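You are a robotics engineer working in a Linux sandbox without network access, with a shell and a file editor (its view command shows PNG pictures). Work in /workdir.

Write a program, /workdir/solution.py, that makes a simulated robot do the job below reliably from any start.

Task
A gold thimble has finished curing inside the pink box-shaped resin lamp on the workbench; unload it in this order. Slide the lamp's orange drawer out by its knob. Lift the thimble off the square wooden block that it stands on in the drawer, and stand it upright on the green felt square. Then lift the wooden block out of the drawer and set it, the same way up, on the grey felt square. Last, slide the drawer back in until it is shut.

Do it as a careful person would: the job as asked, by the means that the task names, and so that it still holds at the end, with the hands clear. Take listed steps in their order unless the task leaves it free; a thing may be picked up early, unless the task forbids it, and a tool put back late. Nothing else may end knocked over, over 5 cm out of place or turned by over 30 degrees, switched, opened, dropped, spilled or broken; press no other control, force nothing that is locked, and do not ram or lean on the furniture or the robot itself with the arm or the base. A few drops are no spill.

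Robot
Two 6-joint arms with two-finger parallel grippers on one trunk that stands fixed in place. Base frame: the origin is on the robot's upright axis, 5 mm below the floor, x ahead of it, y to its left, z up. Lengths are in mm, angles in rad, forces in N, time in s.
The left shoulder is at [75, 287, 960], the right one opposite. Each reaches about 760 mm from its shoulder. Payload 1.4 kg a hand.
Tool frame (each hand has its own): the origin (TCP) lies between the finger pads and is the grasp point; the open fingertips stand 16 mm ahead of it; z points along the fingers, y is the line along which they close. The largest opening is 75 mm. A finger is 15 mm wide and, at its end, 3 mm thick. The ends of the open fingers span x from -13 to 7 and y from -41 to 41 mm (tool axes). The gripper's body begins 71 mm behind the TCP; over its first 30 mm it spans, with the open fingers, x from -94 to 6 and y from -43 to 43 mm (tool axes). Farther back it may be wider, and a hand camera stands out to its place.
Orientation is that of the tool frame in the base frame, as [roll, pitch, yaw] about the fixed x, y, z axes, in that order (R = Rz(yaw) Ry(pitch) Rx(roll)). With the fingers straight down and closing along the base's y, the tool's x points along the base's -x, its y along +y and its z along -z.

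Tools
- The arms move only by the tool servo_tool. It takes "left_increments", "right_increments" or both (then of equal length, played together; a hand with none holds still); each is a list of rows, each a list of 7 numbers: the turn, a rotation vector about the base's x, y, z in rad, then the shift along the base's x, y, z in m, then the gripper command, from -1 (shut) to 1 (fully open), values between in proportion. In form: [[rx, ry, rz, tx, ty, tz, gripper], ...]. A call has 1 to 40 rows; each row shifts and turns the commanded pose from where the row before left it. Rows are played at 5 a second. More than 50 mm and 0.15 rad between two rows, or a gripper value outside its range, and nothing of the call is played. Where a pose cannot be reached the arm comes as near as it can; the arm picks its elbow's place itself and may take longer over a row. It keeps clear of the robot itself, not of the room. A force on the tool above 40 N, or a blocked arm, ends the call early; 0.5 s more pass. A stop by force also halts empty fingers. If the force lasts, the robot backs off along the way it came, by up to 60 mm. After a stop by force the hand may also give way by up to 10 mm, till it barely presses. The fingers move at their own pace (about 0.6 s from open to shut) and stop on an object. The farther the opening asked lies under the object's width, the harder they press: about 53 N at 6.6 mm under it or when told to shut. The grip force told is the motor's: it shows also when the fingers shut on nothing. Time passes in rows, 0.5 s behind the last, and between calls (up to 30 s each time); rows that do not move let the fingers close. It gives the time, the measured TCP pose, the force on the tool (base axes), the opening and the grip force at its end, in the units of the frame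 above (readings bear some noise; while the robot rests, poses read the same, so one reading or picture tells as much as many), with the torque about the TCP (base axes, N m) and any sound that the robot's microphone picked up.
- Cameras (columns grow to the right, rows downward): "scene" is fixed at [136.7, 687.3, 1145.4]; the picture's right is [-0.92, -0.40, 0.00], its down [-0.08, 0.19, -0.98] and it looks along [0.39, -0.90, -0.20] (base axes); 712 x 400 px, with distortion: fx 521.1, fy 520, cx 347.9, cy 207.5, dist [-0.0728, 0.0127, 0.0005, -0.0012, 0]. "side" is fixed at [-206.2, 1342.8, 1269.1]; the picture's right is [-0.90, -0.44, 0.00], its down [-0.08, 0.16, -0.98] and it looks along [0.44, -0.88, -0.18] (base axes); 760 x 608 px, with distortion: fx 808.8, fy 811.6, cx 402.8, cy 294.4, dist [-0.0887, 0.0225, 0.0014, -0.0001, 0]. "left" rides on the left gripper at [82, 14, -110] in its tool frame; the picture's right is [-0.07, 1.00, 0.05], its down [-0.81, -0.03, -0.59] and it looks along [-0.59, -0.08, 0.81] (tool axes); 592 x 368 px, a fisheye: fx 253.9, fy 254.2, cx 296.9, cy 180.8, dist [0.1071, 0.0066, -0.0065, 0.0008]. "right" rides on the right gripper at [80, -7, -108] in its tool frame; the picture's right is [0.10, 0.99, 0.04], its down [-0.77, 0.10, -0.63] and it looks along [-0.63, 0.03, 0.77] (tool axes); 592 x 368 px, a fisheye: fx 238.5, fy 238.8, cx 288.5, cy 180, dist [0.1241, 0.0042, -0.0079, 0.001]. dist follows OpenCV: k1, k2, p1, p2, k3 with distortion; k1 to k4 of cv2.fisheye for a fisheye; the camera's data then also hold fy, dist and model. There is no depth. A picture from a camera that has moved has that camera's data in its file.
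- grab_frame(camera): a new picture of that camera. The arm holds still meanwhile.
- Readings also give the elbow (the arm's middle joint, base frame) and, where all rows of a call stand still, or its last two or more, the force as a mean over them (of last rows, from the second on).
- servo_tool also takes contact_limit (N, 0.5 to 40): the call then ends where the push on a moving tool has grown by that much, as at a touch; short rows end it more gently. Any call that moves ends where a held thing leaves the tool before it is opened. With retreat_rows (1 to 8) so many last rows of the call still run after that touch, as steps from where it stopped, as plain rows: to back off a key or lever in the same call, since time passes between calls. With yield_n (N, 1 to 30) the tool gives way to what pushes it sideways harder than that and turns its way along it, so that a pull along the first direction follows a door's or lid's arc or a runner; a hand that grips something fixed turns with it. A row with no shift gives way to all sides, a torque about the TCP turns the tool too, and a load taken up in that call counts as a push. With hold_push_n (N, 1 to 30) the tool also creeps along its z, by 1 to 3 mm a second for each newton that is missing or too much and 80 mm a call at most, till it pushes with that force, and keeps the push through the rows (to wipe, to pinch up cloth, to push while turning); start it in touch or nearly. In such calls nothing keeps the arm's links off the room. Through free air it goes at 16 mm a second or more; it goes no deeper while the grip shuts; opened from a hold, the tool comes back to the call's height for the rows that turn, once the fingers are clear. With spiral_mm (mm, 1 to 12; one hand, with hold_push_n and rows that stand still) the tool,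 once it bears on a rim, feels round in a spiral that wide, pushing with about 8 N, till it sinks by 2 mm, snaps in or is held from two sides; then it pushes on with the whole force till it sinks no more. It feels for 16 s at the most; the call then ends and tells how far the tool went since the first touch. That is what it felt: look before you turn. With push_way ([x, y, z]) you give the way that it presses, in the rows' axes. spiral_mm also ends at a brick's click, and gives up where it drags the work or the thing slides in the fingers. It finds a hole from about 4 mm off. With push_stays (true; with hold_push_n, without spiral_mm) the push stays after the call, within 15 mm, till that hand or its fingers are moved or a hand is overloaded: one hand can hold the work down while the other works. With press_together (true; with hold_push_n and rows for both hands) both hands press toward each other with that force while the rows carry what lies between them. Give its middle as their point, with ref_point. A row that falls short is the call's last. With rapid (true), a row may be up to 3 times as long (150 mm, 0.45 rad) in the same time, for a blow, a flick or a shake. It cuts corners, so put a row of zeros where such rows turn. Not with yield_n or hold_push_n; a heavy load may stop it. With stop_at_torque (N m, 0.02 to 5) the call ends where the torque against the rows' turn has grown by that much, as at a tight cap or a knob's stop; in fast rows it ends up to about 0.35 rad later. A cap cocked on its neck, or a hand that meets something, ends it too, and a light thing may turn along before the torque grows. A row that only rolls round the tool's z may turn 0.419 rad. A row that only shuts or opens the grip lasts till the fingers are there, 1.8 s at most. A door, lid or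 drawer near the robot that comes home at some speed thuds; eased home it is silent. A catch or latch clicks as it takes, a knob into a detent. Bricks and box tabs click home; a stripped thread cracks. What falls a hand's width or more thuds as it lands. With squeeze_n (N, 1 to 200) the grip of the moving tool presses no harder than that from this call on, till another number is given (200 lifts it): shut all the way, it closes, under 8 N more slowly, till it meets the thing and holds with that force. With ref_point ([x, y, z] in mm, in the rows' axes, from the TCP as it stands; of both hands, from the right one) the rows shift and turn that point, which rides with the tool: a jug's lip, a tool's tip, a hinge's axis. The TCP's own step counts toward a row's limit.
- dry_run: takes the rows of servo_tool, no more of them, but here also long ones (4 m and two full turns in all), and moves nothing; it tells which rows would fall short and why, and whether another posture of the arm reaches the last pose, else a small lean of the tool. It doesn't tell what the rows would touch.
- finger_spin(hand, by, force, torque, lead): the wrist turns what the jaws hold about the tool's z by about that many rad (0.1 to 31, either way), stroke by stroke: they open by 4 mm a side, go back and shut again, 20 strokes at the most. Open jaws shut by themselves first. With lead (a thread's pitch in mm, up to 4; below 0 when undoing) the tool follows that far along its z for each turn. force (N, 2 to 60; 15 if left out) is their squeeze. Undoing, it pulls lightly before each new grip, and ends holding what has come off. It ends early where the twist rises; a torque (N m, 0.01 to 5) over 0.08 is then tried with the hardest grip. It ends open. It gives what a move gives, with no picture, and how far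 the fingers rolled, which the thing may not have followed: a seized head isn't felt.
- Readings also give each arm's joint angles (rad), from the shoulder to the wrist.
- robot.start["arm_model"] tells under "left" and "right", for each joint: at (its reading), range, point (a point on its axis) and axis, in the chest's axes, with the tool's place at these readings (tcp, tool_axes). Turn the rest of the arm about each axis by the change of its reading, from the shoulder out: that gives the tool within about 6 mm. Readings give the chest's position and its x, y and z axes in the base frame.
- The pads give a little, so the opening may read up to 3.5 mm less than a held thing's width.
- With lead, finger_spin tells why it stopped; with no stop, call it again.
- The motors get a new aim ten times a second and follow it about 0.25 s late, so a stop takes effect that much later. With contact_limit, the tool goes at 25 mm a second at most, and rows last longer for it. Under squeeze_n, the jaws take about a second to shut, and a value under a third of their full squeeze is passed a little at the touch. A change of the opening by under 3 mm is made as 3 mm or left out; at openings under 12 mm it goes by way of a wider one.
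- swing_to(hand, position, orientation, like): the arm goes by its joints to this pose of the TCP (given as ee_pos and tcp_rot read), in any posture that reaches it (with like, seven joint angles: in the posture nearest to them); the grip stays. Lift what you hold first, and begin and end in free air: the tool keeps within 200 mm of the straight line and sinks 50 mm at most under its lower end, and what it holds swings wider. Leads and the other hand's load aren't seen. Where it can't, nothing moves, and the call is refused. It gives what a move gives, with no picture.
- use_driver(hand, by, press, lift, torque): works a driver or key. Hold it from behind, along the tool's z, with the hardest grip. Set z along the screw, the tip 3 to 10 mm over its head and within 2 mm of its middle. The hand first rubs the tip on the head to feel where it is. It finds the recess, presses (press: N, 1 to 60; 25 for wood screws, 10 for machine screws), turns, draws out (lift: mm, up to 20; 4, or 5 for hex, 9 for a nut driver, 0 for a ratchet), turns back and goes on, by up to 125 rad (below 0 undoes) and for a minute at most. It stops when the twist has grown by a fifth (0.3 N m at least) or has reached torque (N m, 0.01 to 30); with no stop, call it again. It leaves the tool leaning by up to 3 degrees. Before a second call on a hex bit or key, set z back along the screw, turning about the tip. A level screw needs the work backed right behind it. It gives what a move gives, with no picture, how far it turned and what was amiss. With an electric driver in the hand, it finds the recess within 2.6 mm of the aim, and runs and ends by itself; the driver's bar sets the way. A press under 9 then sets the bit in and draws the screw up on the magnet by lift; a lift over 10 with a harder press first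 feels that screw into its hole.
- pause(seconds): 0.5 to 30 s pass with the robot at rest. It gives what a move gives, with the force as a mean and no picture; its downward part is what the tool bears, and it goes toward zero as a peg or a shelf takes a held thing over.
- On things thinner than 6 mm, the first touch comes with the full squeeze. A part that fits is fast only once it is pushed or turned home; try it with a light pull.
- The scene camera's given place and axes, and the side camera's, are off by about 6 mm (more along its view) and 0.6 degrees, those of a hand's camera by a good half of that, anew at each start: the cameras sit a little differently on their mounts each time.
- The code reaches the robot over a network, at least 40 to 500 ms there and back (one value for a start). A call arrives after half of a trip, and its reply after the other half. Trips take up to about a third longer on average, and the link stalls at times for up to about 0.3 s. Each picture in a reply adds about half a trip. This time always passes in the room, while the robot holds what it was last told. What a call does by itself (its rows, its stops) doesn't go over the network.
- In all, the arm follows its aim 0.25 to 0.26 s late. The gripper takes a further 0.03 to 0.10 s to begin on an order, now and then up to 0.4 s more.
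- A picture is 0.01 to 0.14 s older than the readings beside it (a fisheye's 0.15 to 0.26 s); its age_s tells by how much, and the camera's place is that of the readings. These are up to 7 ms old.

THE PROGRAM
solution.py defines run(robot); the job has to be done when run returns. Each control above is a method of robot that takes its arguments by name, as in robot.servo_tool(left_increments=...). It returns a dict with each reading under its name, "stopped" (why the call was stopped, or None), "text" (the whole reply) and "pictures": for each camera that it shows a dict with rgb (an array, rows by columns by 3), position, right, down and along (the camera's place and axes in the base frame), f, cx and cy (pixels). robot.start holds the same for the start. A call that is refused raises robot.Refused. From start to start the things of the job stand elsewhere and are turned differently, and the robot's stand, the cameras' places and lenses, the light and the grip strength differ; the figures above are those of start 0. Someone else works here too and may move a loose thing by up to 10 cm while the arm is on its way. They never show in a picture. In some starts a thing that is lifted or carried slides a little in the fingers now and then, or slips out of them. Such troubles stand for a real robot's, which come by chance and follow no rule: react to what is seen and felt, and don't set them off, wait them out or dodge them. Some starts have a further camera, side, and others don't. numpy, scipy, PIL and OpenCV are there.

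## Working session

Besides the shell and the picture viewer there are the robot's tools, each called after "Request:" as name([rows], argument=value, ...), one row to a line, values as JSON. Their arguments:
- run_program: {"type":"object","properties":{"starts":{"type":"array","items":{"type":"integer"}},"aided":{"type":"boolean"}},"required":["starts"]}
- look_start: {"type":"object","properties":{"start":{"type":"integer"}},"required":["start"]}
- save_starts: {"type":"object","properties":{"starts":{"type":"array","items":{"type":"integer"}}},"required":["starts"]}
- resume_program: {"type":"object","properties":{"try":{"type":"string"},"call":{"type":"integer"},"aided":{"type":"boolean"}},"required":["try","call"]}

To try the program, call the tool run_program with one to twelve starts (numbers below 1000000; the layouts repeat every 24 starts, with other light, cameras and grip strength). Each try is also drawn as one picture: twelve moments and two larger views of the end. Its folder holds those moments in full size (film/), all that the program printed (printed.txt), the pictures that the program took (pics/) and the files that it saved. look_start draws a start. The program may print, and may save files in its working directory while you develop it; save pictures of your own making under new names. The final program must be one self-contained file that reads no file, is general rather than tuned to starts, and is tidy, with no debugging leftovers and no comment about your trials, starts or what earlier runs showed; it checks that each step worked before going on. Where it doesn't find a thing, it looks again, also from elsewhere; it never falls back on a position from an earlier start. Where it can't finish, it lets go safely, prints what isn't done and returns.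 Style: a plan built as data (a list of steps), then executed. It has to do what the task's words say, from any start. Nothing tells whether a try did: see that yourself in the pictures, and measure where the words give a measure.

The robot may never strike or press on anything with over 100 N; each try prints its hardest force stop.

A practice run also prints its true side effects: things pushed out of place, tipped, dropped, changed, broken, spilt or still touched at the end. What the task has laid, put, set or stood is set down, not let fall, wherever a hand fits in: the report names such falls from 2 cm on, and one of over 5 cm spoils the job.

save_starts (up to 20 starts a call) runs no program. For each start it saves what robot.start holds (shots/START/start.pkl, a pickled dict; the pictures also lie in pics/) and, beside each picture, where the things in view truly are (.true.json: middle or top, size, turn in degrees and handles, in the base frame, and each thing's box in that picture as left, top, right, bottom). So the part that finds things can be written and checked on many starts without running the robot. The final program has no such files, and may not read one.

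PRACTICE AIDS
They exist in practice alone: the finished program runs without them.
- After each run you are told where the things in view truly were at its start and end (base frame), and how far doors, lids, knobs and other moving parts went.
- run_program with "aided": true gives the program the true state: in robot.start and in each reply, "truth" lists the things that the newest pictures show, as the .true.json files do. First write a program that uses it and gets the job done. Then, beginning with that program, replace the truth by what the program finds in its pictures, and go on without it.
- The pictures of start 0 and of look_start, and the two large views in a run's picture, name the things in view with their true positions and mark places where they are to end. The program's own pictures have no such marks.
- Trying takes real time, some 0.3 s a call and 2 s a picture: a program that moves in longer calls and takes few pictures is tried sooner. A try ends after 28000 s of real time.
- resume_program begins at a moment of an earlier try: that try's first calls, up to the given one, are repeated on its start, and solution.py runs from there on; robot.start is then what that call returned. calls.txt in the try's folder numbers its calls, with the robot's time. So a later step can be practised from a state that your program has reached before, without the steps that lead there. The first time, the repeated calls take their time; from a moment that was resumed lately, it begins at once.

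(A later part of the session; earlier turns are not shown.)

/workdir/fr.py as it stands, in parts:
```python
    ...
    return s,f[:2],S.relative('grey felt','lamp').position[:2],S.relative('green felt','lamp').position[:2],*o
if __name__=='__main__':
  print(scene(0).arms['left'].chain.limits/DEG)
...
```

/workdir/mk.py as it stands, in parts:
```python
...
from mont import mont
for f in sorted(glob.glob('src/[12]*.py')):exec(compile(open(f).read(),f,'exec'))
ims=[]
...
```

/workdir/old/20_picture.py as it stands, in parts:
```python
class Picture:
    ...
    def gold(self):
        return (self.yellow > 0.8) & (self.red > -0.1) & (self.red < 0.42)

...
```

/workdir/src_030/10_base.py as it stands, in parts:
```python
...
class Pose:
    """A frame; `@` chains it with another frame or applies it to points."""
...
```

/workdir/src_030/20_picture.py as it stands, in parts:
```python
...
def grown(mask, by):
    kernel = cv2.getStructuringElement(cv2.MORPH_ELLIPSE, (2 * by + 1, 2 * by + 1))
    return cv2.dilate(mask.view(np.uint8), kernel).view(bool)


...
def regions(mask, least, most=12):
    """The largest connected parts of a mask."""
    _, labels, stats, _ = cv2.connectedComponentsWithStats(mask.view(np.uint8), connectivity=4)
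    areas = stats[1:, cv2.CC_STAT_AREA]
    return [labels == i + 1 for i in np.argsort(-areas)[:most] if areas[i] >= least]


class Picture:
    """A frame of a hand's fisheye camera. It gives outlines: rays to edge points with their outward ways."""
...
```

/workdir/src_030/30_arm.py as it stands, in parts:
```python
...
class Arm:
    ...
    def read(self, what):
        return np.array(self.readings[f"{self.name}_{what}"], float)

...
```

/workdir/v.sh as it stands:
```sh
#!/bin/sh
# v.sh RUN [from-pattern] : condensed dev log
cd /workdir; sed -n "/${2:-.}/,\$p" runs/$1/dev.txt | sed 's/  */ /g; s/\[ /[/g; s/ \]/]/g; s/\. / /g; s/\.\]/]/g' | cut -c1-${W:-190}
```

View /workdir/m.png

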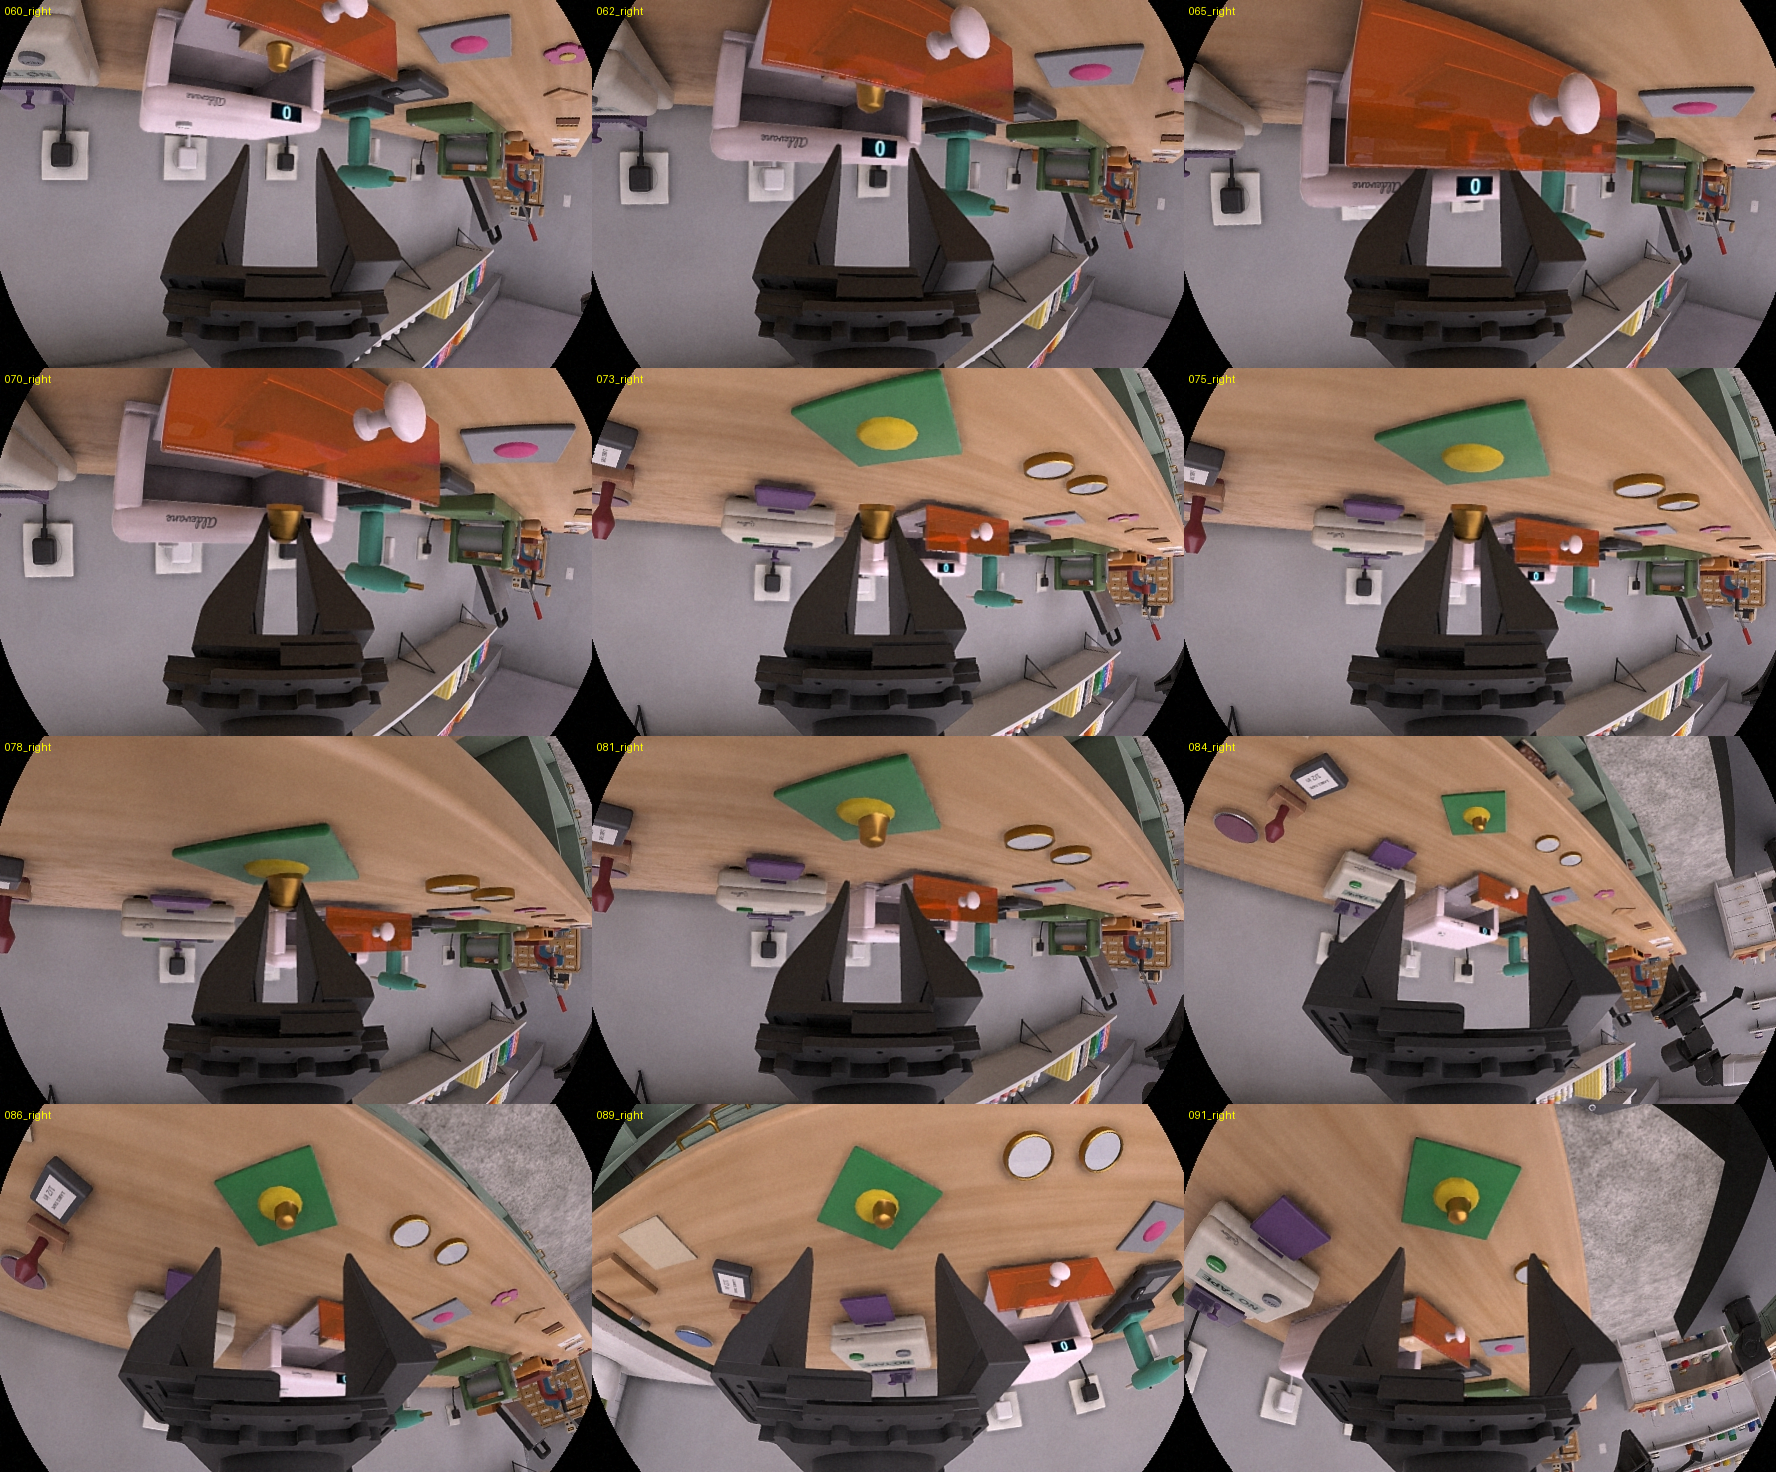

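```bash
cd /workdir && cat src/20_picture.py && cat src/15_shapes.py
```

```text
# ---------------------------------------------------------------- pictures

def grown(mask, by):
    kernel = cv2.getStructuringElement(cv2.MORPH_ELLIPSE, (2 * by + 1, 2 * by + 1))
    return cv2.dilate(mask.view(np.uint8), kernel).view(bool)


def closed(mask, by):
    return ~grown(~grown(mask, by), by)


def regions(mask, least, most=12):
    """The largest connected parts of a mask."""
    _, labels, stats, _ = cv2.connectedComponentsWithStats(mask.view(np.uint8), connectivity=4)
    areas = stats[1:, cv2.CC_STAT_AREA]
    return [labels == i + 1 for i in np.argsort(-areas)[:most] if areas[i] >= least]


class Picture:
    """A frame of a hand's fisheye camera. It gives outlines: rays to edge points with their outward ways."""

    def __init__(self, data, tool):
        axes = Rotation.from_matrix(np.array([data["right"], data["down"], data["along"]], float).T).as_matrix()
        self.mount = tool.inverse() @ Pose(data["position"], axes)
        self.lens = np.array([[data["f"], 0, data["cx"]], [0, data["fy"], data["cy"]], [0, 0, 1]], float)
        self.dist = np.array(data["dist"], float)
        self.rgb = cv2.GaussianBlur(np.asarray(data["rgb"], np.float32), (0, 0), 0.7)
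        self.light = self.rgb.mean(2)
        hues = -np.diff(np.log(self.rgb + 6), axis=2)
        lit = hues[self.light >= np.median(self.light) / 2 + 10]
        white = np.median(lit[abs(lit[:, 1] - np.percentile(lit[:, 1], 12)) < 0.08], 0)
        self.red, self.yellow = red, yellow = np.moveaxis(hues - white, 2, 0)
        self.wood = (self.light > 40) & (abs(red - 0.17) < 0.15) & (abs(yellow - 0.45) < 0.28)
        wood_red, wood_yellow, self.bright = np.median(np.dstack([red, yellow, self.light])[self.wood], 0)
        self.dark = (self.light < 0.5 * self.bright) & (abs(red - 0.08) < 0.3) & (abs(yellow - 0.15) < 0.35)
        self.orange = closed((red > 0.38) & (yellow > 0.1) & (red + yellow > 0.75), 2)
        rich = (yellow > wood_yellow + 0.26) & (red > -0.1) & (red < 0.45)
        warm = red > 0.03 + wood_red / 2 + 0.085 * yellow
        self.gold, self.lemon = rich & warm, rich & ~warm
        self.add_mirroring_gold(rich)

    def add_mirroring_gold(self, rich):
        """On the felt's yellow dot the gold takes on the dot's hue, but stays duller."""
        glow = self.rgb[..., 1] - self.rgb[..., 2]
        for region in regions(rich, 100):
            if self.lemon[region].mean() > 0.3:
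                dull = region & (self.gold | (glow < 0.72 * np.percentile(glow[region & self.lemon], 75)))
                self.gold |= closed(~closed(~dull, 2), 7) & region

    def pixels(self, points):
        """Pixels of points that are given in the camera's axes."""
        off = np.hypot(points[:, 0], points[:, 1]) + 1e-9
        angle = np.arctan2(off, points[:, 2])
        radius = angle * np.polyval(np.r_[self.dist[::-1], 1], np.minimum(angle, 1.4) ** 2)
        return points[:, :2] * (radius / off)[:, None] @ self.lens[:2, :2] + self.lens[:2, 2]

    def rays(self, pixels):
        """Unit rays, in the camera's axes, through pixels."""
        flat = cv2.fisheye.undistortPoints(pixels.reshape(-1, 1, 2), self.lens, self.dist).reshape(-1, 2)
        return unit(np.c_[flat, np.ones(len(flat))])

    def covered(self, points):
        """Mask of what a convex body, given in the camera's axes, covers."""
        mask = np.zeros(self.light.shape, np.uint8)
        loop = points[silhouette(points)]
        rim = np.vstack([loop + share * (np.roll(loop, 1, 0) - loop) for share in (0, 0.25, 0.5, 0.75)])
        if rim[:, 2].min() > 0:
            cv2.fillConvexPoly(mask, cv2.convexHull(self.pixels(rim).round().astype(np.int32)), 1)
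        return mask.view(bool)

    def outline(self, mask, hidden, holes=False, channels=(0, 1, 2)):
        """Sub-pixel outline of a region, without the points next to something that may hide it."""
        found = [np.zeros((0, 2, 3))]
        steps = np.arange(-3, 3.01, 0.5)
        mode = cv2.RETR_LIST if holes else cv2.RETR_EXTERNAL
        for contour in cv2.findContours(mask.astype(np.uint8), mode, cv2.CHAIN_APPROX_NONE)[0]:
            if len(contour) < 14:
                continue
            points = gaussian_filter1d(contour[:, 0].astype(float), 1.5, axis=0, mode="wrap")
            along = unit(np.roll(points, -1, 0) - np.roll(points, 1, 0))[::2]
            points, outward = points[::2], np.c_[-along[:, 1], along[:, 0]]
            probes = (points[:, None] + outward[:, None] * steps[:, None]).transpose(2, 0, 1)[::-1]
            colour = np.stack([map_coordinates(self.rgb[..., c], probes, order=1, mode="nearest")
                               for c in channels], -1)
            change = colour[:, -1] - colour[:, 0]
            slope = np.maximum(np.einsum("psc,pc->ps", np.diff(colour, axis=1), unit(change)), 0) ** 3
            shift = slope @ (steps[1:] - 0.25) / (slope.sum(1) + 1e-9)
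            keep = (np.sqrt((change ** 2).mean(1)) > 8) & (abs(shift) < 2.2)
            keep &= (points > 3).all(1) & (points + 4 < mask.shape[::-1]).all(1)
            keep &= map_coordinates(hidden.view(np.uint8), probes[:, :, -1], order=0, mode="nearest") == 0
            points = points + outward * shift[:, None]
            rays = self.rays(points)
            found.append(np.stack([rays, unit(self.rays(points + outward) - rays)], 1)[keep])
        return np.vstack(found)

    @cached_property
    def creases(self):
        """For eight directions, how plainly an edge runs that way through each pixel, from 0 to 1."""
        down, right = np.gradient(cv2.GaussianBlur(np.log(self.rgb + 10), (0, 0), 0.8), axis=(0, 1))
        slopes = np.array([np.sqrt(((down * np.cos(angle) - right * np.sin(angle)) ** 2).mean(2))
                           for angle in np.arange(8) * np.pi / 8])
        excess = (slopes - np.roll(slopes, 4, 0)).clip(0)
        return np.where(grown(self.orange | self.dark, 2), 0.2, excess / (excess + 0.03))

    def block_scores(self, positions, axes):
        """For poses of the block in the camera's axes, how plainly its edges show around wooden faces."""
        points = positions[:, None] + np.vstack([BLOCK_EDGES.reshape(-1, 3), BLOCK_INSIDE]) @ axes.transpose(0, 2, 1)
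        pixels = self.pixels(points.reshape(-1, 3)).reshape(len(points), -1, 2)
        framed = pixels.clip(0, np.array(self.light.shape[::-1]) - 1)
        columns, rows = np.moveaxis(framed.round().astype(int), 2, 0)
        along = np.gradient(pixels[:, :60].reshape(-1, 12, 5, 2), axis=2).reshape(-1, 60, 2)
        directions = (np.arctan2(along[..., 1], along[..., 0]) * 8 / np.pi).round().astype(int) % 8
        strengths = self.creases[directions, rows[:, :60], columns[:, :60]].reshape(-1, 12, 5).mean(2)
        eye, middles = -np.einsum("nc,nca->na", positions, axes), BLOCK_EDGES.mean(1)
        facing = ((eye[:, None] - middles) * np.round(middles - middles.mean(0)) > 0).any(2)
        wooden = (self.wood | self.gold | self.orange)[rows[:, 60:], columns[:, 60:]].mean(1)
        return (strengths * facing).sum(1) / facing.sum(1).clip(1) * wooden * (framed == pixels).all((1, 2))

    def stained(self, face):
        """Whether small stains show about the middle of a flat face, whose frame is given in the camera's axes."""
        pixels = self.pixels(face @ np.mgrid[-20:21, -20:21, 0:1].reshape(3, -1).T)
        blue = np.log(map_coordinates(self.rgb[..., 2], pixels.T[::-1], order=1, mode="nearest") + 6).reshape(41, 41)
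        spots = cv2.GaussianBlur(blue, (0, 0), 4) - cv2.GaussianBlur(blue, (0, 0), 1.5)
        return spots[10:-10, 10:-10].max() > 0.027

    def felts(self, name, hidden):
        """Outlines that may be the green or the grey felt: a coloured dot ringed by that cloth."""
        if name == "green felt":
            dots, cloth, dimmest = self.lemon, (self.red < -0.15) & (self.yellow > 0.1), 0.2
        else:
            dots = (self.red > 0.45) & (self.yellow < -0.12)
            cloth, dimmest = (abs(self.red) < 0.2) & (abs(self.yellow) < 0.17), 0.42
        for dot in regions(dots, 30):
            ring = grown(dot, 4) & ~grown(dot, 2)
            if cloth[ring].mean() < 0.4:
                continue
            level = np.median(self.light[ring & cloth])
            whole = cloth & (self.light > 0.55 * level) & (self.light < 1.5 * level) | grown(dot, 2)
            for region in regions(whole, 40):
                if level > dimmest * self.bright and region[dot].any():
                    yield self.outline(region, hidden | self.dark | self.gold | self.orange)

    def displays(self, near):
        """Outlines that may be the lamp's display: a cyan digit on black."""
        digit = (self.red < -0.2) & (self.yellow < 0.02) & (self.light > 0.6 * self.bright)
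        whole = (self.light < 0.55 * self.bright) & (self.red + self.yellow < -0.12) | grown(digit, 2)
        for region in regions(whole & near, 60, 3):
            if 0.02 < digit[region].mean() < 0.4:
                yield self.outline(region, self.dark)

    def drawers(self):
        """Outlines that may be the drawer's orange front, which a finger may cut in two."""
        for region in regions(self.orange, 200, 4):
            joined = [part for part in regions(self.orange, 60) if (part & grown(region, 25)).any()]
            yield self.outline(np.any(joined, 0), self.dark, holes=True)


# ---------------------------------------------------------------- shapes (mm)

class Shape:
    """Convex parts whose outlines bound a colour region; the last `holes` of them lie outside it."""

    def __init__(self, *parts, holes=0):
        self.points = np.vstack(parts)
        self.parts = np.split(np.arange(len(self.points)), np.cumsum([len(part) for part in parts])[:-1])
        self.senses = [1] * (len(parts) - holes) + [-1] * holes

    def edges(self, seen):
        """Start and end indices of the outline's edges, for the points as a camera sees them."""
        loops = [part[silhouette(seen[part])][::sense] for part, sense in zip(self.parts, self.senses)]
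        return np.concatenate(loops), np.concatenate([np.roll(loop, -1) for loop in loops])


# The lamp's frame lies on the bench under the shut drawer's knob, x into the lamp, y to the left.
# The drawer's frame slides with the knob. Every other thing's frame is the middle of its foot.
KNOB = np.array([1.4, 0, 34.3])
NEST = np.array([76, 0, 13.0])
NEST_RIM_WIDTH = 65
FRONT_PLATE = ([21.5, -71.2, 8.2], [23.7, 71.2, 58.4])
HOUSING = ([25, -91, 0], [187, 91, 90])
BLOCK = ([-25, -25, 0], [25, 25, 24])
TRAY = ([22, -72, 7], [160, 72, 13])
PATCH = ([-39, -39, 0], [39, 39, 6])
BENCH = ([250, -500, -50], [850, 500, 0])
LYING_TILT = 99    # degrees from upright, of the tapered thimble on its side
FINGERTIP = np.array([6.0, 0, 16])
FINGER_OUTLINE = np.array([[-34.1, 0, -21.6], [-6.7, 0, 14.8], [4.9, 0, 16], [5.8, 2.6, 16],
                           [6.3, 7.3, -12.2], [6.3, 14.3, -29]])
BLOCK_EDGES = np.array([np.linspace(a, b, 11)[1::2] for a, b in combinations(corners(*BLOCK), 2)
                        if (a != b).sum() == 1])
BLOCK_INSIDE = np.mgrid[-20:21:20, -20:21:20, 4:21:16].reshape(3, -1).T
ARC = np.c_[np.cos(np.arange(-75, 76, 25) * DEG), np.sin(np.arange(-75, 76, 25) * DEG)]
FELT = Shape(corners([-39, -39, 0], [39, 39, 4]), corners([-39, -39, 3.9], [39, 39, 4]))
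SHAPES = {
    "drawer": Shape(corners(*FRONT_PLATE), lathe(ARC * (11.1, 6.2))[:, [2, 0, 1]] + KNOB,
                    lathe([(6.5, 18), (6.5, 20)])[:, [2, 0, 1]] + KNOB, holes=2),
    "lamp": Shape(corners([26.4, 22.5, 67.9], [26.5, 57.8, 82.9])),
    "green felt": FELT,
    "grey felt": FELT,
    "thimble": Shape(lathe([(9.3, 0), (9.5, 1.5), (6.9, 18.5), (4.5, 20.8), (1.5, 22.4)])),
    "block": Shape(corners(*BLOCK)),
}


def fingers(opening):
    sides = [(FINGER_OUTLINE + Y * opening / 2) * (1, side, 1) for side in (1, -1)]
    return Shape(*[line[i:i + 2] for line in sides for i in range(len(line) - 1)])
```

```bash
cd /workdir && cat runs/030_start3000/pics/081_right.json; cat dev.py; cat ovl.py; cat build.sh; ls
```

```text
{"position": [338.4, -199.7, 943.2], "right": [-0.4691, 0.883, -0.0132], "down": [0.0777, 0.0561, 0.9954], "along": [0.8797, 0.466, -0.095], "f": 255.4, "cx": 299.2, "cy": 179.8, "fy": 255.8, "dist": [0.0906, -0.0063, -0.0056, 0.0], "model": "fisheye", "age_s": 0.198}
# ---- dev harness: logs every call, prints estimates against the truth
import pickle,traceback,sys
np.set_printoptions(linewidth=250,suppress=True,precision=1)
REPLAY=0;CALLS=[];LOOKS=[];TR={}
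class Spy:
    def __init__(s,r):s.r=r;s.start=r.start;s.Refused=r.Refused
    def servo_tool(s,**k):
        o=s.r.servo_tool(**k);CALLS.append(('servo',k,{a:b for a,b in o.items() if a!='pictures'}))
        ex={a:b for a,b in o.items() if a not in s.start and 'allow a turn' not in a and 'mean force' not in a and 'stops so' not in a}
        if ex or o['stopped']:print('   !!',o['stopped'],{a:b for a,b in ex.items() if 'stopped' not in a})
        return o
    def grab_frame(s,**k):
        o=s.r.grab_frame(**k);CALLS.append(('grab',k,dict(o)))
        for t in o.get('truth',[]):TR[t['name']]=t
        return o
_look=Scene.look
def look(S,arm,*a,**k):
    FITS.clear();h0=S.pose(arm.name).inverse();b={n:h0@S.pose(n).position for n in SHAPES};GS.clear();V=_look(S,arm,*a,**k);seen=V.sighted;CAMS.append((V.camera(S.belief).position,V.camera(S.belief).axes,{n:(S.pose(n).position,S.pose(n).axes) for n in list(SHAPES)+["bench"]},dict(S.carrier),S.belief["thimble size"]));h=S.pose(arm.name).inverse();o=CALLS[-1][2];T={t['name']:t for t in o.get('truth',[])}
    LOOKS.append((arm.name,o['pictures'][arm.name],[(f[0],f[1].parts,f[1].senses,f[2],f[3]) for f in FITS]))
    print(f'  L{len(LOOKS)-1}',arm.name[0],'|',', '.join(f[0] for f in FITS),*GS,'| jump',*[f"{n[:5]} {np.linalg.norm(h@S.pose(n).position-b[n]):.1f}" for n in sorted(seen)],'| slide %.1f'%S.slide,'lamp',S.belief['lamp'])
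    tr=T.get('resin lamp tray')
    if tr:
        u=-unit(np.array(tr['axis']));print('       true slide',tr['now'],'lamp',(np.array(tr['handles'][0])+u*tr['now']),'%.1f'%heading(u),*[f"{n[-5:]} {T[n]['centre'][:2]} z{T[n]['foot_top_z'][0]-TR.setdefault('z',tr['handles'][0][2]-35):.0f} t{T[n]['tilt']}" for n in('thimble','printing block') if n in T])
    for n in('thimble','block'):
        t=T.get(n if n=='thimble' else 'printing block')
        if S.carrier[n]!='drawer' and (n in seen or S.carrier[n]==arm.name):
            p=S.pose(n);print('       est',n,S.carrier[n],p.position-Z*S.belief['bench'],'tilt %.0f'%(np.arccos(min(1,p.axes[2,2]))/DEG),'true',t and (t['centre'][:2],t['foot_top_z'][0]-TR['z'],t['tilt']))
    return V
GS=[];CAMS=[];_bg=View.block_guess
def bg(V,*a):
    r=_bg(V,*a);GS.append("B%.2f"%r[0]);return r
View.block_guess=bg
_gs=View.guesses
def gs(V,*a):
    r=_gs(V,*a);i=np.argmax([g[0] for g in r]);print("    guess",a[0],i,"%.2f up %.2f"%(r[i][0],r[0][0]),r[i][1] and r[i][1].position-Z*V.scene.belief["bench"]);return r
View.guesses=gs
Scene.look=look
_move=Arm.move
def move(A,goals,*a,**k):
    r=_move(A,goals,*a,**k);g=A.chain.pose(goals[-1]);p=A.pose()
    print('  go',A.name[0],'t%.0f'%A.readings['time'],g.position.round(),'pitch %.0f yaw %.0f'%(np.arccos(-g.axes[2,2])/DEG,heading(g.axes[:,2])),'err',p.position-g.position,turn_between(g.axes,p.axes)/DEG,'F',A.read('ft_force'),'w',A.read('grip_width'));return r
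Arm.move=move
_press=Arm.press
def press(A,f,*a,**k):
    p=A.pose();r=_press(A,f,*a,**k);print('  press',A.name[0],f,'moved',A.pose().position-p.position,turn_between(p.axes,A.pose().axes)/DEG,'F',A.read('ft_force'));return r
Arm.press=press
_grip=Arm.grip
def grip(A,*a,**k):
    p=A.pose();r=_grip(A,*a,**k);print('  grip',A.name[0],a,r,A.read('finger_force'),'moved',A.pose().position-p.position);return r
Arm.grip=grip
_run=run
def run(robot):
    out=sys.stdout
    if not REPLAY:sys.stdout=open('dev.txt','w')
    try:_run(Spy(robot))
    except Exception:print('EXC',[(f.name,f.lineno) for f in traceback.extract_tb(sys.exc_info()[2])][2:],sys.exc_info()[1])
    finally:
        if not REPLAY:pickle.dump((CALLS,LOOKS,dict(robot.start,cams=CAMS)),open('log.pkl','wb'));sys.stdout.close();sys.stdout=out
# dev: overlay of fits; exec after the sources
_fit=fit;FITS=[]
def fit(prior,groups,shape,seen,outline):
    r=_fit(prior,groups,shape,seen,outline);n=[k for k in SHAPES if SHAPES[k] is shape];n=list(groups)[-1] if shape is FELT else (n or ['fing'])[0]
    pts=seen(r[0]);FITS.append((f"{n[:5]} {r[1]}/{len(outline)} s{r[2]:.0f}",shape,pts,outline));return r
def overlay(data,text=''):
    P=Picture(data,Pose());k=2;im=cv2.resize(data['rgb'],None,fx=k,fy=k,interpolation=cv2.INTER_CUBIC);px=lambda p:((P.pixels(p)+.5)*k*16-8).clip(-1e5,1e5).astype(np.int32)
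    for _,shape,pts,o in FITS:
        for a,b in zip(*shape.edges(pts)):cv2.polylines(im,[px(np.linspace(pts[a],pts[b],8))],False,(255,255,255),1,cv2.LINE_AA,4)
        g=edge_misses(shape,pts,pts[None],o)[1]
        for p,e in zip(px(o[:,0]),g):cv2.circle(im,tuple(p.tolist()),20,(0,0,255) if e<1.3 else (255,0,255),-1,cv2.LINE_AA,4)
    im=im[::-1,::-1].copy();cv2.putText(im,text,(8,24),0,0.8,(0,255,255),2);return im
#!/bin/sh
cd /workdir
if [ "$1" = dev ]; then cat src/*.py ovl.py dev.py $2 > solution.py; else cat src/*.py > solution.py; fi
python -m py_compile solution.py && wc -l solution.py
__pycache__
a1.py
a2.py
a3.py
a4.py
a5.py
a6.py
a7.py
a8.py
build.sh
cal.py
cam.py
col.py
data.py
dev.py
drop.py
drop2.py
drop3.py
e1.py
ed.py
exp2.py
explib.py
f.sh
fr.py
g.sh
gm.py
h.sh
k1.py
k2.py
k3.py
kin.py
lag.py
lag2.py
lag3.py
lag4.pkl
lag4.py
lag5.py
ly.py
m.png
m2.png
marks.py
mk.py
mont.py
off1.py
old
ov
ovl.py
pale.py
pics
plantest.py
pnp.pkl
reach.py
replay.py
rt.py
rt2.py
runs
sg.py
sh2.py
shots
show.py
shp.py
sl.py
solution.py
src
src_012
src_015
src_019
src_022
src_023
src_025
src_030
st.py
start0
summ.py
t1.py
tr.py
v.sh
zoom.py
```

```bash
cd /workdir && cat > gold1.py <<'E'
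import sys,glob,json
for f in sorted(glob.glob('src/[12]*.py')):exec(compile(open(f).read(),f,'exec'))
from PIL import Image
def load(p):
    d=json.load(open(p+'.json'));d['rgb']=np.array(Image.open(p+'.png').convert('RGB'));return d
def tile(d,text='',half=40,k=3):
    P=Picture(d,Pose())
    cloth=(P.red<-0.15)&(P.yellow>0.1)
    best=None
    for r in regions(P.gold|P.lemon,40):
        ring=grown(r,4)&~grown(r,2)
        s=cloth[ring].mean()
        if best is None or s>best[0]:best=s,r
    y,x=np.argwhere(best[1]).mean(0).astype(int)
    y=np.clip(y,half,368-half);x=np.clip(x,half,592-half)
    sl=np.s_[y-half:y+half,x-half:x+half]
    a=d['rgb'][sl]
    m=(a//3).copy();m[P.lemon[sl]]+=np.array([0,150,0],np.uint8);m[P.gold[sl]]+=np.array([150,0,0],np.uint8)
    r=cv2.applyColorMap(((P.red[sl]+0.1)/0.6*255).clip(0,255).astype(np.uint8),cv2.COLORMAP_JET)[...,::-1]
    t=np.vstack([cv2.resize(np.ascontiguousarray(i),None,fx=k,fy=k,interpolation=cv2.INTER_NEAREST) for i in (a,m,r)])
    cv2.putText(t,text,(3,14),0,0.45,(255,255,255),1)
    return t,P
if __name__=='__main__':
    T=[]
    for n in ['081','084','086','089','091','118','121']:
        t,P=tile(load(f'runs/030_start3000/pics/{n}_right'),n);T.append(t)
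        print(n,np.median(np.dstack([P.red,P.yellow,P.light])[P.wood],0))
    Image.fromarray(np.hstack(T)).save('m.png')
E
python3 gold1.py
```

```text
081 [  0.18729997   0.26198268 128.249     ]
084 [  0.1894021    0.26916122 133.15257   ]
086 [  0.1874013    0.26605606 125.883736  ]
089 [  0.19726849   0.2806096  140.39743   ]
091 [  0.188061    0.2556467 125.35765  ]
118 [  0.18170786   0.2599218  114.33492   ]
121 [  0.18700898   0.26066065 118.45931   ]
```

View /workdir/m.png

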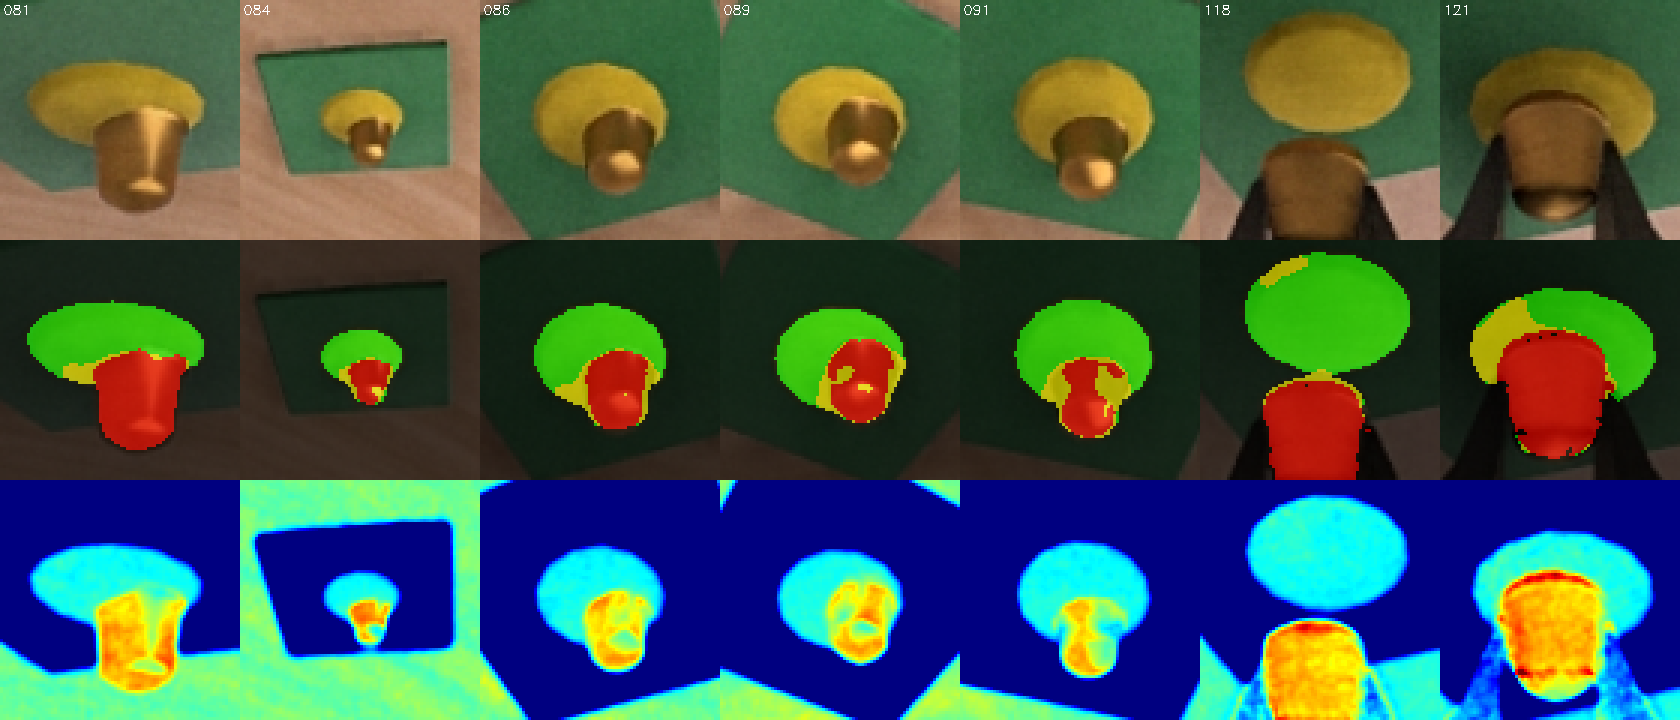

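```bash
cd /workdir && ./build.sh dev && cat gm.py | head -40; cat h.sh; cat replay.py; grep -l "guess thimble" runs/*/dev.txt | xargs grep -c "guess thimble"
```

```text
1469 solution.py
# gm.py RUN idx.. : crops round the thimble, raw + gold mask
import sys,glob,pickle
for f in sorted(glob.glob('src/[1-4]*.py')):exec(compile(open(f).read(),f,'exec'))
tiles=[]
for a in sys.argv[1:]:
    if '_' in a:run=a;_,L,S=pickle.load(open(f'runs/{a}/log.pkl','rb'));continue
    c,d,F=L[int(a)];cp,ca,T,_,_=S['cams'][int(a)];P=Picture(d,Pose());cam=Pose(cp,ca).inverse()
    pts=cam@Pose(*T['thimble'])@SHAPES['thimble'].points;px=P.pixels(pts);m=px.mean(0);r=max(np.ptp(px,axis=0).max()*1.1,25)
    M=np.array([[110/r,0,110-m[0]*110/r],[0,110/r,110-m[1]*110/r]]);im=np.ascontiguousarray(d['rgb']).astype(np.uint8);A=cv2.warpAffine(im,M,(220,220),flags=cv2.INTER_CUBIC);B=cv2.warpAffine(P.gold.astype(np.uint8),M,(220,220),flags=0)
    cv2.drawContours(A,cv2.findContours(B,cv2.RETR_LIST,1)[0],-1,(255,0,255),1);cv2.putText(A,f'{run[9:]} {a}',(2,14),0,.5,(0,255,255),1);tiles.append(cv2.resize(A,(160,160),interpolation=3))
while len(tiles)%8:tiles.append(tiles[0]*0)
cv2.imwrite('m.png',np.vstack([np.hstack(tiles[i:i+8]) for i in range(0,len(tiles),8)])[...,::-1])
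#!/bin/sh
# h.sh RUN pattern: events with the last go/est before each
W=300 ./v.sh "$1" "$2" | awk '/^ go/{g=$0} /^ est/{e=$0} /^ grip/{if(g)print g;if(e)print e;g="";e="";print} /Trouble|Done|Not done|EXC|!!|guess/{if(e)print e;e="";print}' | sed 's/np.float64//; s/ moved.*//; s/Trouble with .*.: /T: /; s/\(err \[[^]]*\]\) \[[^]]*\]/\1/; s/ None//' | cut -c1-120
# replay.py RUN [stop_call] : run current sources on a logged run's replies (exec 'hook' afterwards via -i)
import sys,glob,pickle
for f in sorted(glob.glob('src/*.py'))+['ovl.py','dev.py']:exec(compile(open(f).read(),f,'exec'))
REPLAY=1
class Done(BaseException):pass
class Rep:
    class Refused(Exception):pass
    def __init__(s,run,stop=10**9):s.C,_,s.start=pickle.load(open(f'runs/{run}/log.pkl','rb'));s.i=0;s.stop=stop
    def nxt(s,k):
        if s.i>=min(s.stop,len(s.C)) or s.C[s.i][0]!=k:raise Done()
        s.i+=1;return s.C[s.i-1][2]
    def servo_tool(s,**k):return s.nxt('servo')
    def grab_frame(s,**k):return s.nxt('grab')
_init=Job.__init__
def init(s,r):
    global J;J=s;_init(s,r)
Job.__init__=init
def replay(name,stop=10**9,quiet=True):
    import io,contextlib
    CALLS.clear();LOOKS.clear();TR.clear();buf=io.StringIO()
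    with contextlib.redirect_stdout(buf if quiet else sys.stdout):
        try:run(Rep(name,stop))
        except Done:pass
    return J,buf.getvalue()
runs/016_start26/dev.txt:3
runs/017_start1/dev.txt:3
runs/017_start17/dev.txt:3
runs/017_start6/dev.txt:31
runs/018_start1/dev.txt:12
runs/018_start17/dev.txt:15
runs/018_start6/dev.txt:3
runs/020_start13/dev.txt:32
runs/020_start20/dev.txt:43
runs/020_start209/dev.txt:3
runs/020_start7/dev.txt:3
runs/021_start13/dev.txt:3
runs/021_start20/dev.txt:3
runs/021_start209/dev.txt:16
runs/021_start7/dev.txt:3
runs/024_start1/dev.txt:8
runs/024_start18/dev.txt:3
runs/024_start261/dev.txt:3
runs/024_start3/dev.txt:3
```

Request:
run_program(starts=[3000], aided=true)

```text
start 3000: the program ran to its end; ended at 255 s after 145 calls; force stops 0; side effects: none; picture: runs/031_start3000/film.png
truly, at the start (base frame, mm): resin lamp tray middle [729.0, 17.0, 884.0], slid to 0.0 (shut 0.0, open 105.0); felt patch middle [470.0, -148.0, 868.0], turned 136.0 degrees; printing block middle [735.0, 17.0, 890.0], turned -92.0 degrees; felt patch middle [552.0, 174.0, 868.0], turned -103.0 degrees; resin pendant middle [443.0, 44.0, 869.0], turned -127.0 degrees; resin pendant middle [445.0, -23.0, 869.0], turned -45.0 degrees; felt flower middle [465.0, 241.0, 868.0], turned -93.0 degrees; tape cassette middle [523.0, -343.0, 873.0], turned -36.0 degrees; chipboard tag middle [443.0, -412.0, 867.0], turned -92.0 degrees; wooden tag middle [472.0, 395.0, 868.0], turned -134.0 degrees
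truly, at the end (base frame, mm): resin lamp tray middle [731.0, 18.0, 884.0], slid to 0.0 (shut 0.0, open 105.0); thimble middle [468.0, -147.0, 882.0], turned -97.0 degrees; felt patch middle [471.0, -147.0, 868.0], turned 136.0 degrees; printing block middle [552.0, 176.0, 883.0], turned -104.0 degrees; felt patch middle [552.0, 174.0, 868.0], turned -103.0 degrees; felt flower middle [465.0, 241.0, 868.0], turned -93.0 degrees; wooden tag middle [472.0, 395.0, 868.0], turned -134.0 degrees; tape cassette middle [523.0, -343.0, 873.0], turned -36.0 degrees; chipboard tag middle [443.0, -412.0, 867.0], turned -92.0 degrees; resin pendant middle [443.0, 44.0, 869.0], turned -127.0 degrees; resin pendant middle [445.0, -23.0, 869.0], turned -45.0 degrees; rubber stamp middle [591.0, -376.0, 900.0], turned -115.0 degrees; glue gun dock power switch middle [670.0, 209.0, 890.0], turned to -10.0 degrees (shut -10.0, open 10.0); label printer print key middle [687.0, -237.0, 917.0], slid to -0.0 (shut 0.0, open 3.0); label printer text key middle [689.0, -167.0, 917.0], slid to -0.0 (shut 0.0, open 3.0); glue gun trigger middle [722.0, 237.0, 965.0], slid to -0.0 (shut 0.0, open 9.0)
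truly, parts that move: resin lamp tray slides from 0 (shut) to 105 (open) mm: 0 at the start, 0 to 100 on the way, 0 at the end; glue gun dock power switch turns from -10 (shut) to 10 (open) degrees: -10 at the start, -10 to -10 on the way, -10 at the end; glue gun trigger slides from 0 (shut) to 9 (open) mm: -0 at the start, -0 to -0 on the way, -0 at the end; embosser crank turns from 0 (shut) to 1080 (open) degrees: 0 at the start, 0 to 0 on the way, 0 at the end; label printer print key slides from 0 (shut) to 3 (open) mm: -0 at the start, -0 to -0 on the way, -0 at the end; label printer text key slides from 0 (shut) to 3 (open) mm: -0 at the start, -0 to -0 on the way, -0 at the end; resin lamp start key slides from 0 (shut) to 3 (open) mm: -0 at the start, -0 to -0 on the way, -0 at the end
```

```bash
cd /workdir && cat src/30_arm.py; diff <(awk '{print $4}' runs/030_start3000/calls.txt | head -70) <(awk '{print $4}' runs/031_start3000/calls.txt | head -70) | head -20; grep -n "thimb" runs/031_start3000/dev.txt | grep -v "true slide" | cut -c1-190 | head -40
```

```text
# ---------------------------------------------------------------- arms

FRICTION_LAG = np.array([4, 3, 2, 6, 6, 3]) * 1e-3      # rad by which a moving joint trails its command
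LAG_BY_REACH = np.array([0, 16, 10, 0, 0, 0]) * 1e-6    # more of that for each mm that the arm reaches out
STIFFNESS = np.array([80, 80, 80, 10, 10, 10]) * 1e3    # N mm per rad
MOST_LEAD = 0.68                                        # rad, over all joints, by which a command may press
WIDE_OPEN = 75


class Chain:
    """Kinematics of one arm."""

    def __init__(self, model, chest):
        self.used = [i for i, (low, high) in enumerate(model["range"]) if high > low]
        self.rest, self.limits = np.array(model["at"])[self.used], np.array(model["range"])[self.used].T
        self.points = chest @ np.array(model["point"])[self.used]
        self.axes = unit(np.array(model["axis"])[self.used]) @ chest.axes.T
        self.tool = chest @ Pose(model["tcp"], Rotation.from_matrix(np.array(model["tool_axes"]).T).as_matrix())

    def links(self, joints):
        """The tool's pose, and each joint's place and axis."""
        link, points, axes = Pose(), [], []
        for point, axis, angle in zip(self.points, self.axes, joints - self.rest):
            points.append(link @ point)
            axes.append(link.axes @ axis)
            spin = turn(axis * angle)
            link = link @ Pose(point - spin @ point, spin)
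        return link @ self.tool, np.array(points), np.array(axes)

    def pose(self, joints):
        return self.links(joints)[0]

    def solve(self, goal, joints=(0, 0.8, 1.2, 0.5, 1.57, 0)):
        """Joint angles that come nearest to a pose, and whether they reach it."""
        for _ in range(25):
            tool, points, axes = self.links(joints)
            miss = np.r_[goal.position - tool.position, 200 * turn_between(tool.axes, goal.axes)]
            if np.linalg.norm(miss) < 0.05:
                break
            slopes = np.c_[np.cross(axes, tool.position - points), 200 * axes]
            change = slopes @ np.linalg.solve(slopes.T @ slopes + 25 * np.eye(6), miss)
            joints = np.clip(joints + change * min(1, 0.4 / abs(change).max()), *self.limits)
        return joints, np.linalg.norm(miss) < 0.5


class Arm:
    """One arm as its motors read it. Its command leads the soft joints by their friction and load."""

    def __init__(self, robot, name, readings):
        self.robot, self.name, self.readings = robot, name, readings
        self.side = 1 if name == "left" else -1
        chest = Pose(readings["chest position"], np.array(readings["chest axes"], float).T)
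        self.chain = Chain(readings["arm_model"][name], chest)
        self.shoulder = self.chain.points[0]
        self.command, self.asked_opening, self.resting_joints = self.pose(), WIDE_OPEN, None
        self.camera_place = self.pose().inverse() @ readings["pictures"][name]["position"]

    def read(self, what):
        return np.array(self.readings[f"{self.name}_{what}"], float)

    def pose(self):
        return Pose(self.read("ee_pos"), Rotation.from_euler("xyz", self.read("tcp_rot")).as_matrix())

    def joints(self):
        return self.chain.solve(self.pose(), self.read("joint angles")[self.chain.used])[0]

    def play(self, commands, stride=40, **options):
        """Lead the command through these poses."""
        poses = path([self.command] + list(commands), stride)
        grip = 2 * self.asked_opening / WIDE_OPEN - 1
        rows = [np.r_[turn_between(a.axes, b.axes), (b.position - a.position) / 1000, grip].tolist()
                for a, b in zip(poses, poses[1:])]
        for first in range(0, len(rows), 40):
            reply = self.robot.servo_tool(**{f"{self.name}_increments": rows[first:first + 40]}, **options)
            self.readings.update(reply)
            if reply["stopped"]:
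                self.command = self.pose()
                raise Failed(reply["stopped"])
        self.command = poses[-1]

    def move(self, goals, stride):
        """Go through free air, in straight lines at `stride` mm a row, to where the joints read these angles."""
        joints, commands = self.joints(), []
        lag = self.chain.solve(self.command, joints)[0] - joints
        for goal in goals:
            line = path([self.chain.pose(joints), self.chain.pose(goal)], stride)
            for pose, blend in zip(line[1:], np.linspace(joints, goal, len(line))[1:]):
                onward = self.chain.solve(Pose(pose.position, self.chain.pose(blend).axes), blend)[0]
                most = FRICTION_LAG + LAG_BY_REACH * np.linalg.norm((pose.position - self.shoulder)[:2])
                lag, joints = np.clip(lag + 2.5 * (onward - joints), -most, most), onward
                commands.append(self.chain.pose(joints + lag))
        self.resting_joints = None
        self.play(commands)
        if np.linalg.norm(self.pose().position - self.command.position) > 50:
            self.command = self.pose()
            raise Failed(f"the {self.name} hand has stopped short")

    def trim(self, joints):
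        """Correct the reckoned command if a move through free air has ended far from these joint angles."""
        goal, pose = self.chain.pose(joints), self.pose()
        shift, spin = pose.position - goal.position, turn_between(goal.axes, pose.axes)
        if np.linalg.norm(shift) > 5 or np.linalg.norm(spin) > 1.5 * DEG:
            self.command = Pose(self.command.position + shift, turn(spin) @ self.command.axes)

    def press(self, force):
        """Let the fingertips, where they rest, bear on something with this force."""
        if self.resting_joints is None:
            self.resting_joints = self.joints()
        tool, points, axes = self.chain.links(self.resting_joints)
        lead = np.cross(axes, tool @ FINGERTIP - points) @ force / STIFFNESS
        strained = self.resting_joints + lead / max(1, abs(lead).sum() / MOST_LEAD)
        present = self.chain.solve(self.command, self.resting_joints)[0]
        count = int(abs(strained - present).sum() / 0.07) + 2
        self.play(map(self.chain.pose, np.linspace(present, strained, count)[1:]))

    def grip(self, opening, **options):
        self.asked_opening = min(opening, WIDE_OPEN)
        self.play([self.command] * 5, **options)


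14d13
< servo_tool
54a54
> servo_tool
68c68
< grab_frame
---
> servo_tool
43:  L14 l | drawe 0/43 s0, drawe 18/43 s1, lamp 71/81 s1, thimb 73/74 s2 B0.00 | jump lamp 1.1 thimb 1.8 | slide 90.6 lamp [663.9  15.8  -1.2]
47:  L16 l | lamp 74/79 s1, thimb 81/81 s0 B0.00 | jump lamp 0.1 thimb 0.7 | slide 99.8 lamp [663.9  15.7  -1.1]
54:  L17 l | lamp 70/75 s1, thimb 17/20 s0 B0.00 | jump lamp 16.0 thimb 14.5 | slide 100.1 lamp [665.1  15.4  -0.9]
63:  L19 r | fing 146/174 s0, drawe 147/162 s2, grey  72/72 s1, lamp 31/33 s2, thimb 20/26 s1 B0.27 | jump drawe 3.8 grey  3.2 lamp 3.2 thimb 4.1 | slide 99.8 lamp [667.7  17.8  -0.9]
66:  L20 r | fing 149/199 s0, drawe 235/266 s2, grey  75/75 s1, lamp 37/41 s1, thimb 12/13 s0 B0.25 | jump drawe 1.8 grey  1.7 lamp 2.2 thimb 2.1 | slide 100.1 lamp [667.1  15.6  -1.2]
75:  L22 r | drawe 202/267 s0, grey  78/78 s0, thimb 10/12 s0 B0.27 | jump drawe 0.8 grey  0.8 | slide 100.2 lamp [666.9  15.   -1.4]
77:       est thimble right [644.9  15.4  73.2] tilt 0 true ([634.0, 21.0], 74.0, 3)
79:  L23 r | drawe 92/95 s0, green 120/179 s1, grey  53/58 s0, lamp 11/14 s0, thimb 26/29 s1 B0.23 | jump drawe 4.4 green 3.8 grey  5.8 thimb 2.3 | slide 100.1 lamp [666.8  15.   -1.5]
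81:       est thimble right [ 480.  -153.7   43.2] tilt 10 true ([472.0, -149.0], 42.0, 14)
83:  L24 r | drawe 89/103 s1, green 188/200 s6, grey  49/55 s1, lamp 13/15 s0, thimb 22/24 s0 B0.22 | jump drawe 3.0 green 2.8 grey  2.0 lamp 2.9 thimb 0.4 | slide 100.3 lamp [666.2  16.6  -
85:       est thimble right [ 480.9 -149.9   31. ] tilt 5 true ([471.0, -147.0], 30.0, 9)
87:  L25 r | drawe 118/119 s1, green 139/160 s0, grey  27/32 s0, lamp 7/15 s0, thimb 31/51 s2 B0.21 | jump drawe 0.6 green 0.7 grey  0.6 thimb 0.9 | slide 100.3 lamp [666.   17.   -1.6]
89:       est thimble right [ 478.8 -148.7    6. ] tilt 5 true ([469.0, -147.0], 6.0, 7)
92:  L26 r | drawe 83/84 s0, green 167/172 s1, grey  54/61 s0, lamp 11/15 s0, thimb 41/47 s1 B0.22 | jump drawe 0.8 green 0.6 grey  0.9 thimb 0.6 | slide 100.3 lamp [666.2  17.1  -1.6]
94:       est thimble bench [ 478.6 -148.5    4.9] tilt 7 true ([468.0, -147.0], 6.0, 0)
96:  L27 r | fing 138/220 s1, drawe 58/65 s0, green 95/95 s0, grey  36/36 s0, thimb 16/21 s0, block 18/20 s0 B0.32 | jump block 3.5 drawe 2.7 green 2.5 grey  2.3 thimb 3.1 | slide 100.4 lamp
98:       est thimble bench [ 477.7 -149.3    5.2] tilt 7 true ([468.0, -147.0], 6.0, 0)
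99:Done: stand the thimble on the green felt
131:  L35 l | fing 125/247 s0, drawe 121/124 s0, green 26/37 s0, thimb 5/12 s1, block 142/145 s2 B0.58 | jump block 6.9 drawe 1.3 green 0.6 | slide 99.8 lamp [665.4  17.3  -1.3]
155:  L41 r | fing 41/203 s0, drawe 136/139 s2, green 99/100 s1, lamp 16/19 s0, thimb 39/48 s2 B0.00 | jump drawe 5.6 green 3.5 lamp 5.5 thimb 0.2 | slide 98.9 lamp [665.5  18.2  -1.7]
157:       est thimble bench [ 477.  -150.7    5.6] tilt 6 true ([468.0, -147.0], 6.0, 0)
207:  L60 r | fing 144/212 s0, drawe 67/73 s2, green 156/156 s0, thimb 25/37 s1, block 46/49 s7 B0.59 | jump block 12.2 drawe 7.2 green 3.9 thimb 5.2 | slide 0.0 lamp [668.   18.1  -1.1]
209:       est thimble bench [ 476.1 -149.4    5.6] tilt 6 true ([468.0, -147.0], 6.0, 0)
212:Done: see that the thimble still stands on its felt
214:  L61 l | fing 92/227 s0, drawe 46/47 s1, green 69/74 s1, lamp 15/19 s0, thimb 14/20 s0, block 99/130 s4 B0.69 | jump block 2.0 drawe 2.9 green 3.8 lamp 2.8 thimb 4.2 | slide 0.2 lamp [6
216:       est thimble bench [ 475.3 -149.2    5.9] tilt 6 true ([468.0, -147.0], 6.0, 0)
221:  L62 l | fing 99/217 s0, drawe 47/47 s0, green 72/73 s0, lamp 15/18 s0, thimb 13/17 s0, block 119/130 s1 B0.68 | jump block 0.6 drawe 1.0 green 0.5 lamp 1.1 thimb 0.7 | slide 0.3 lamp [
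223:       est thimble bench [ 475.  -149.3    6. ] tilt 5 true ([468.0, -147.0], 6.0, 0)
```

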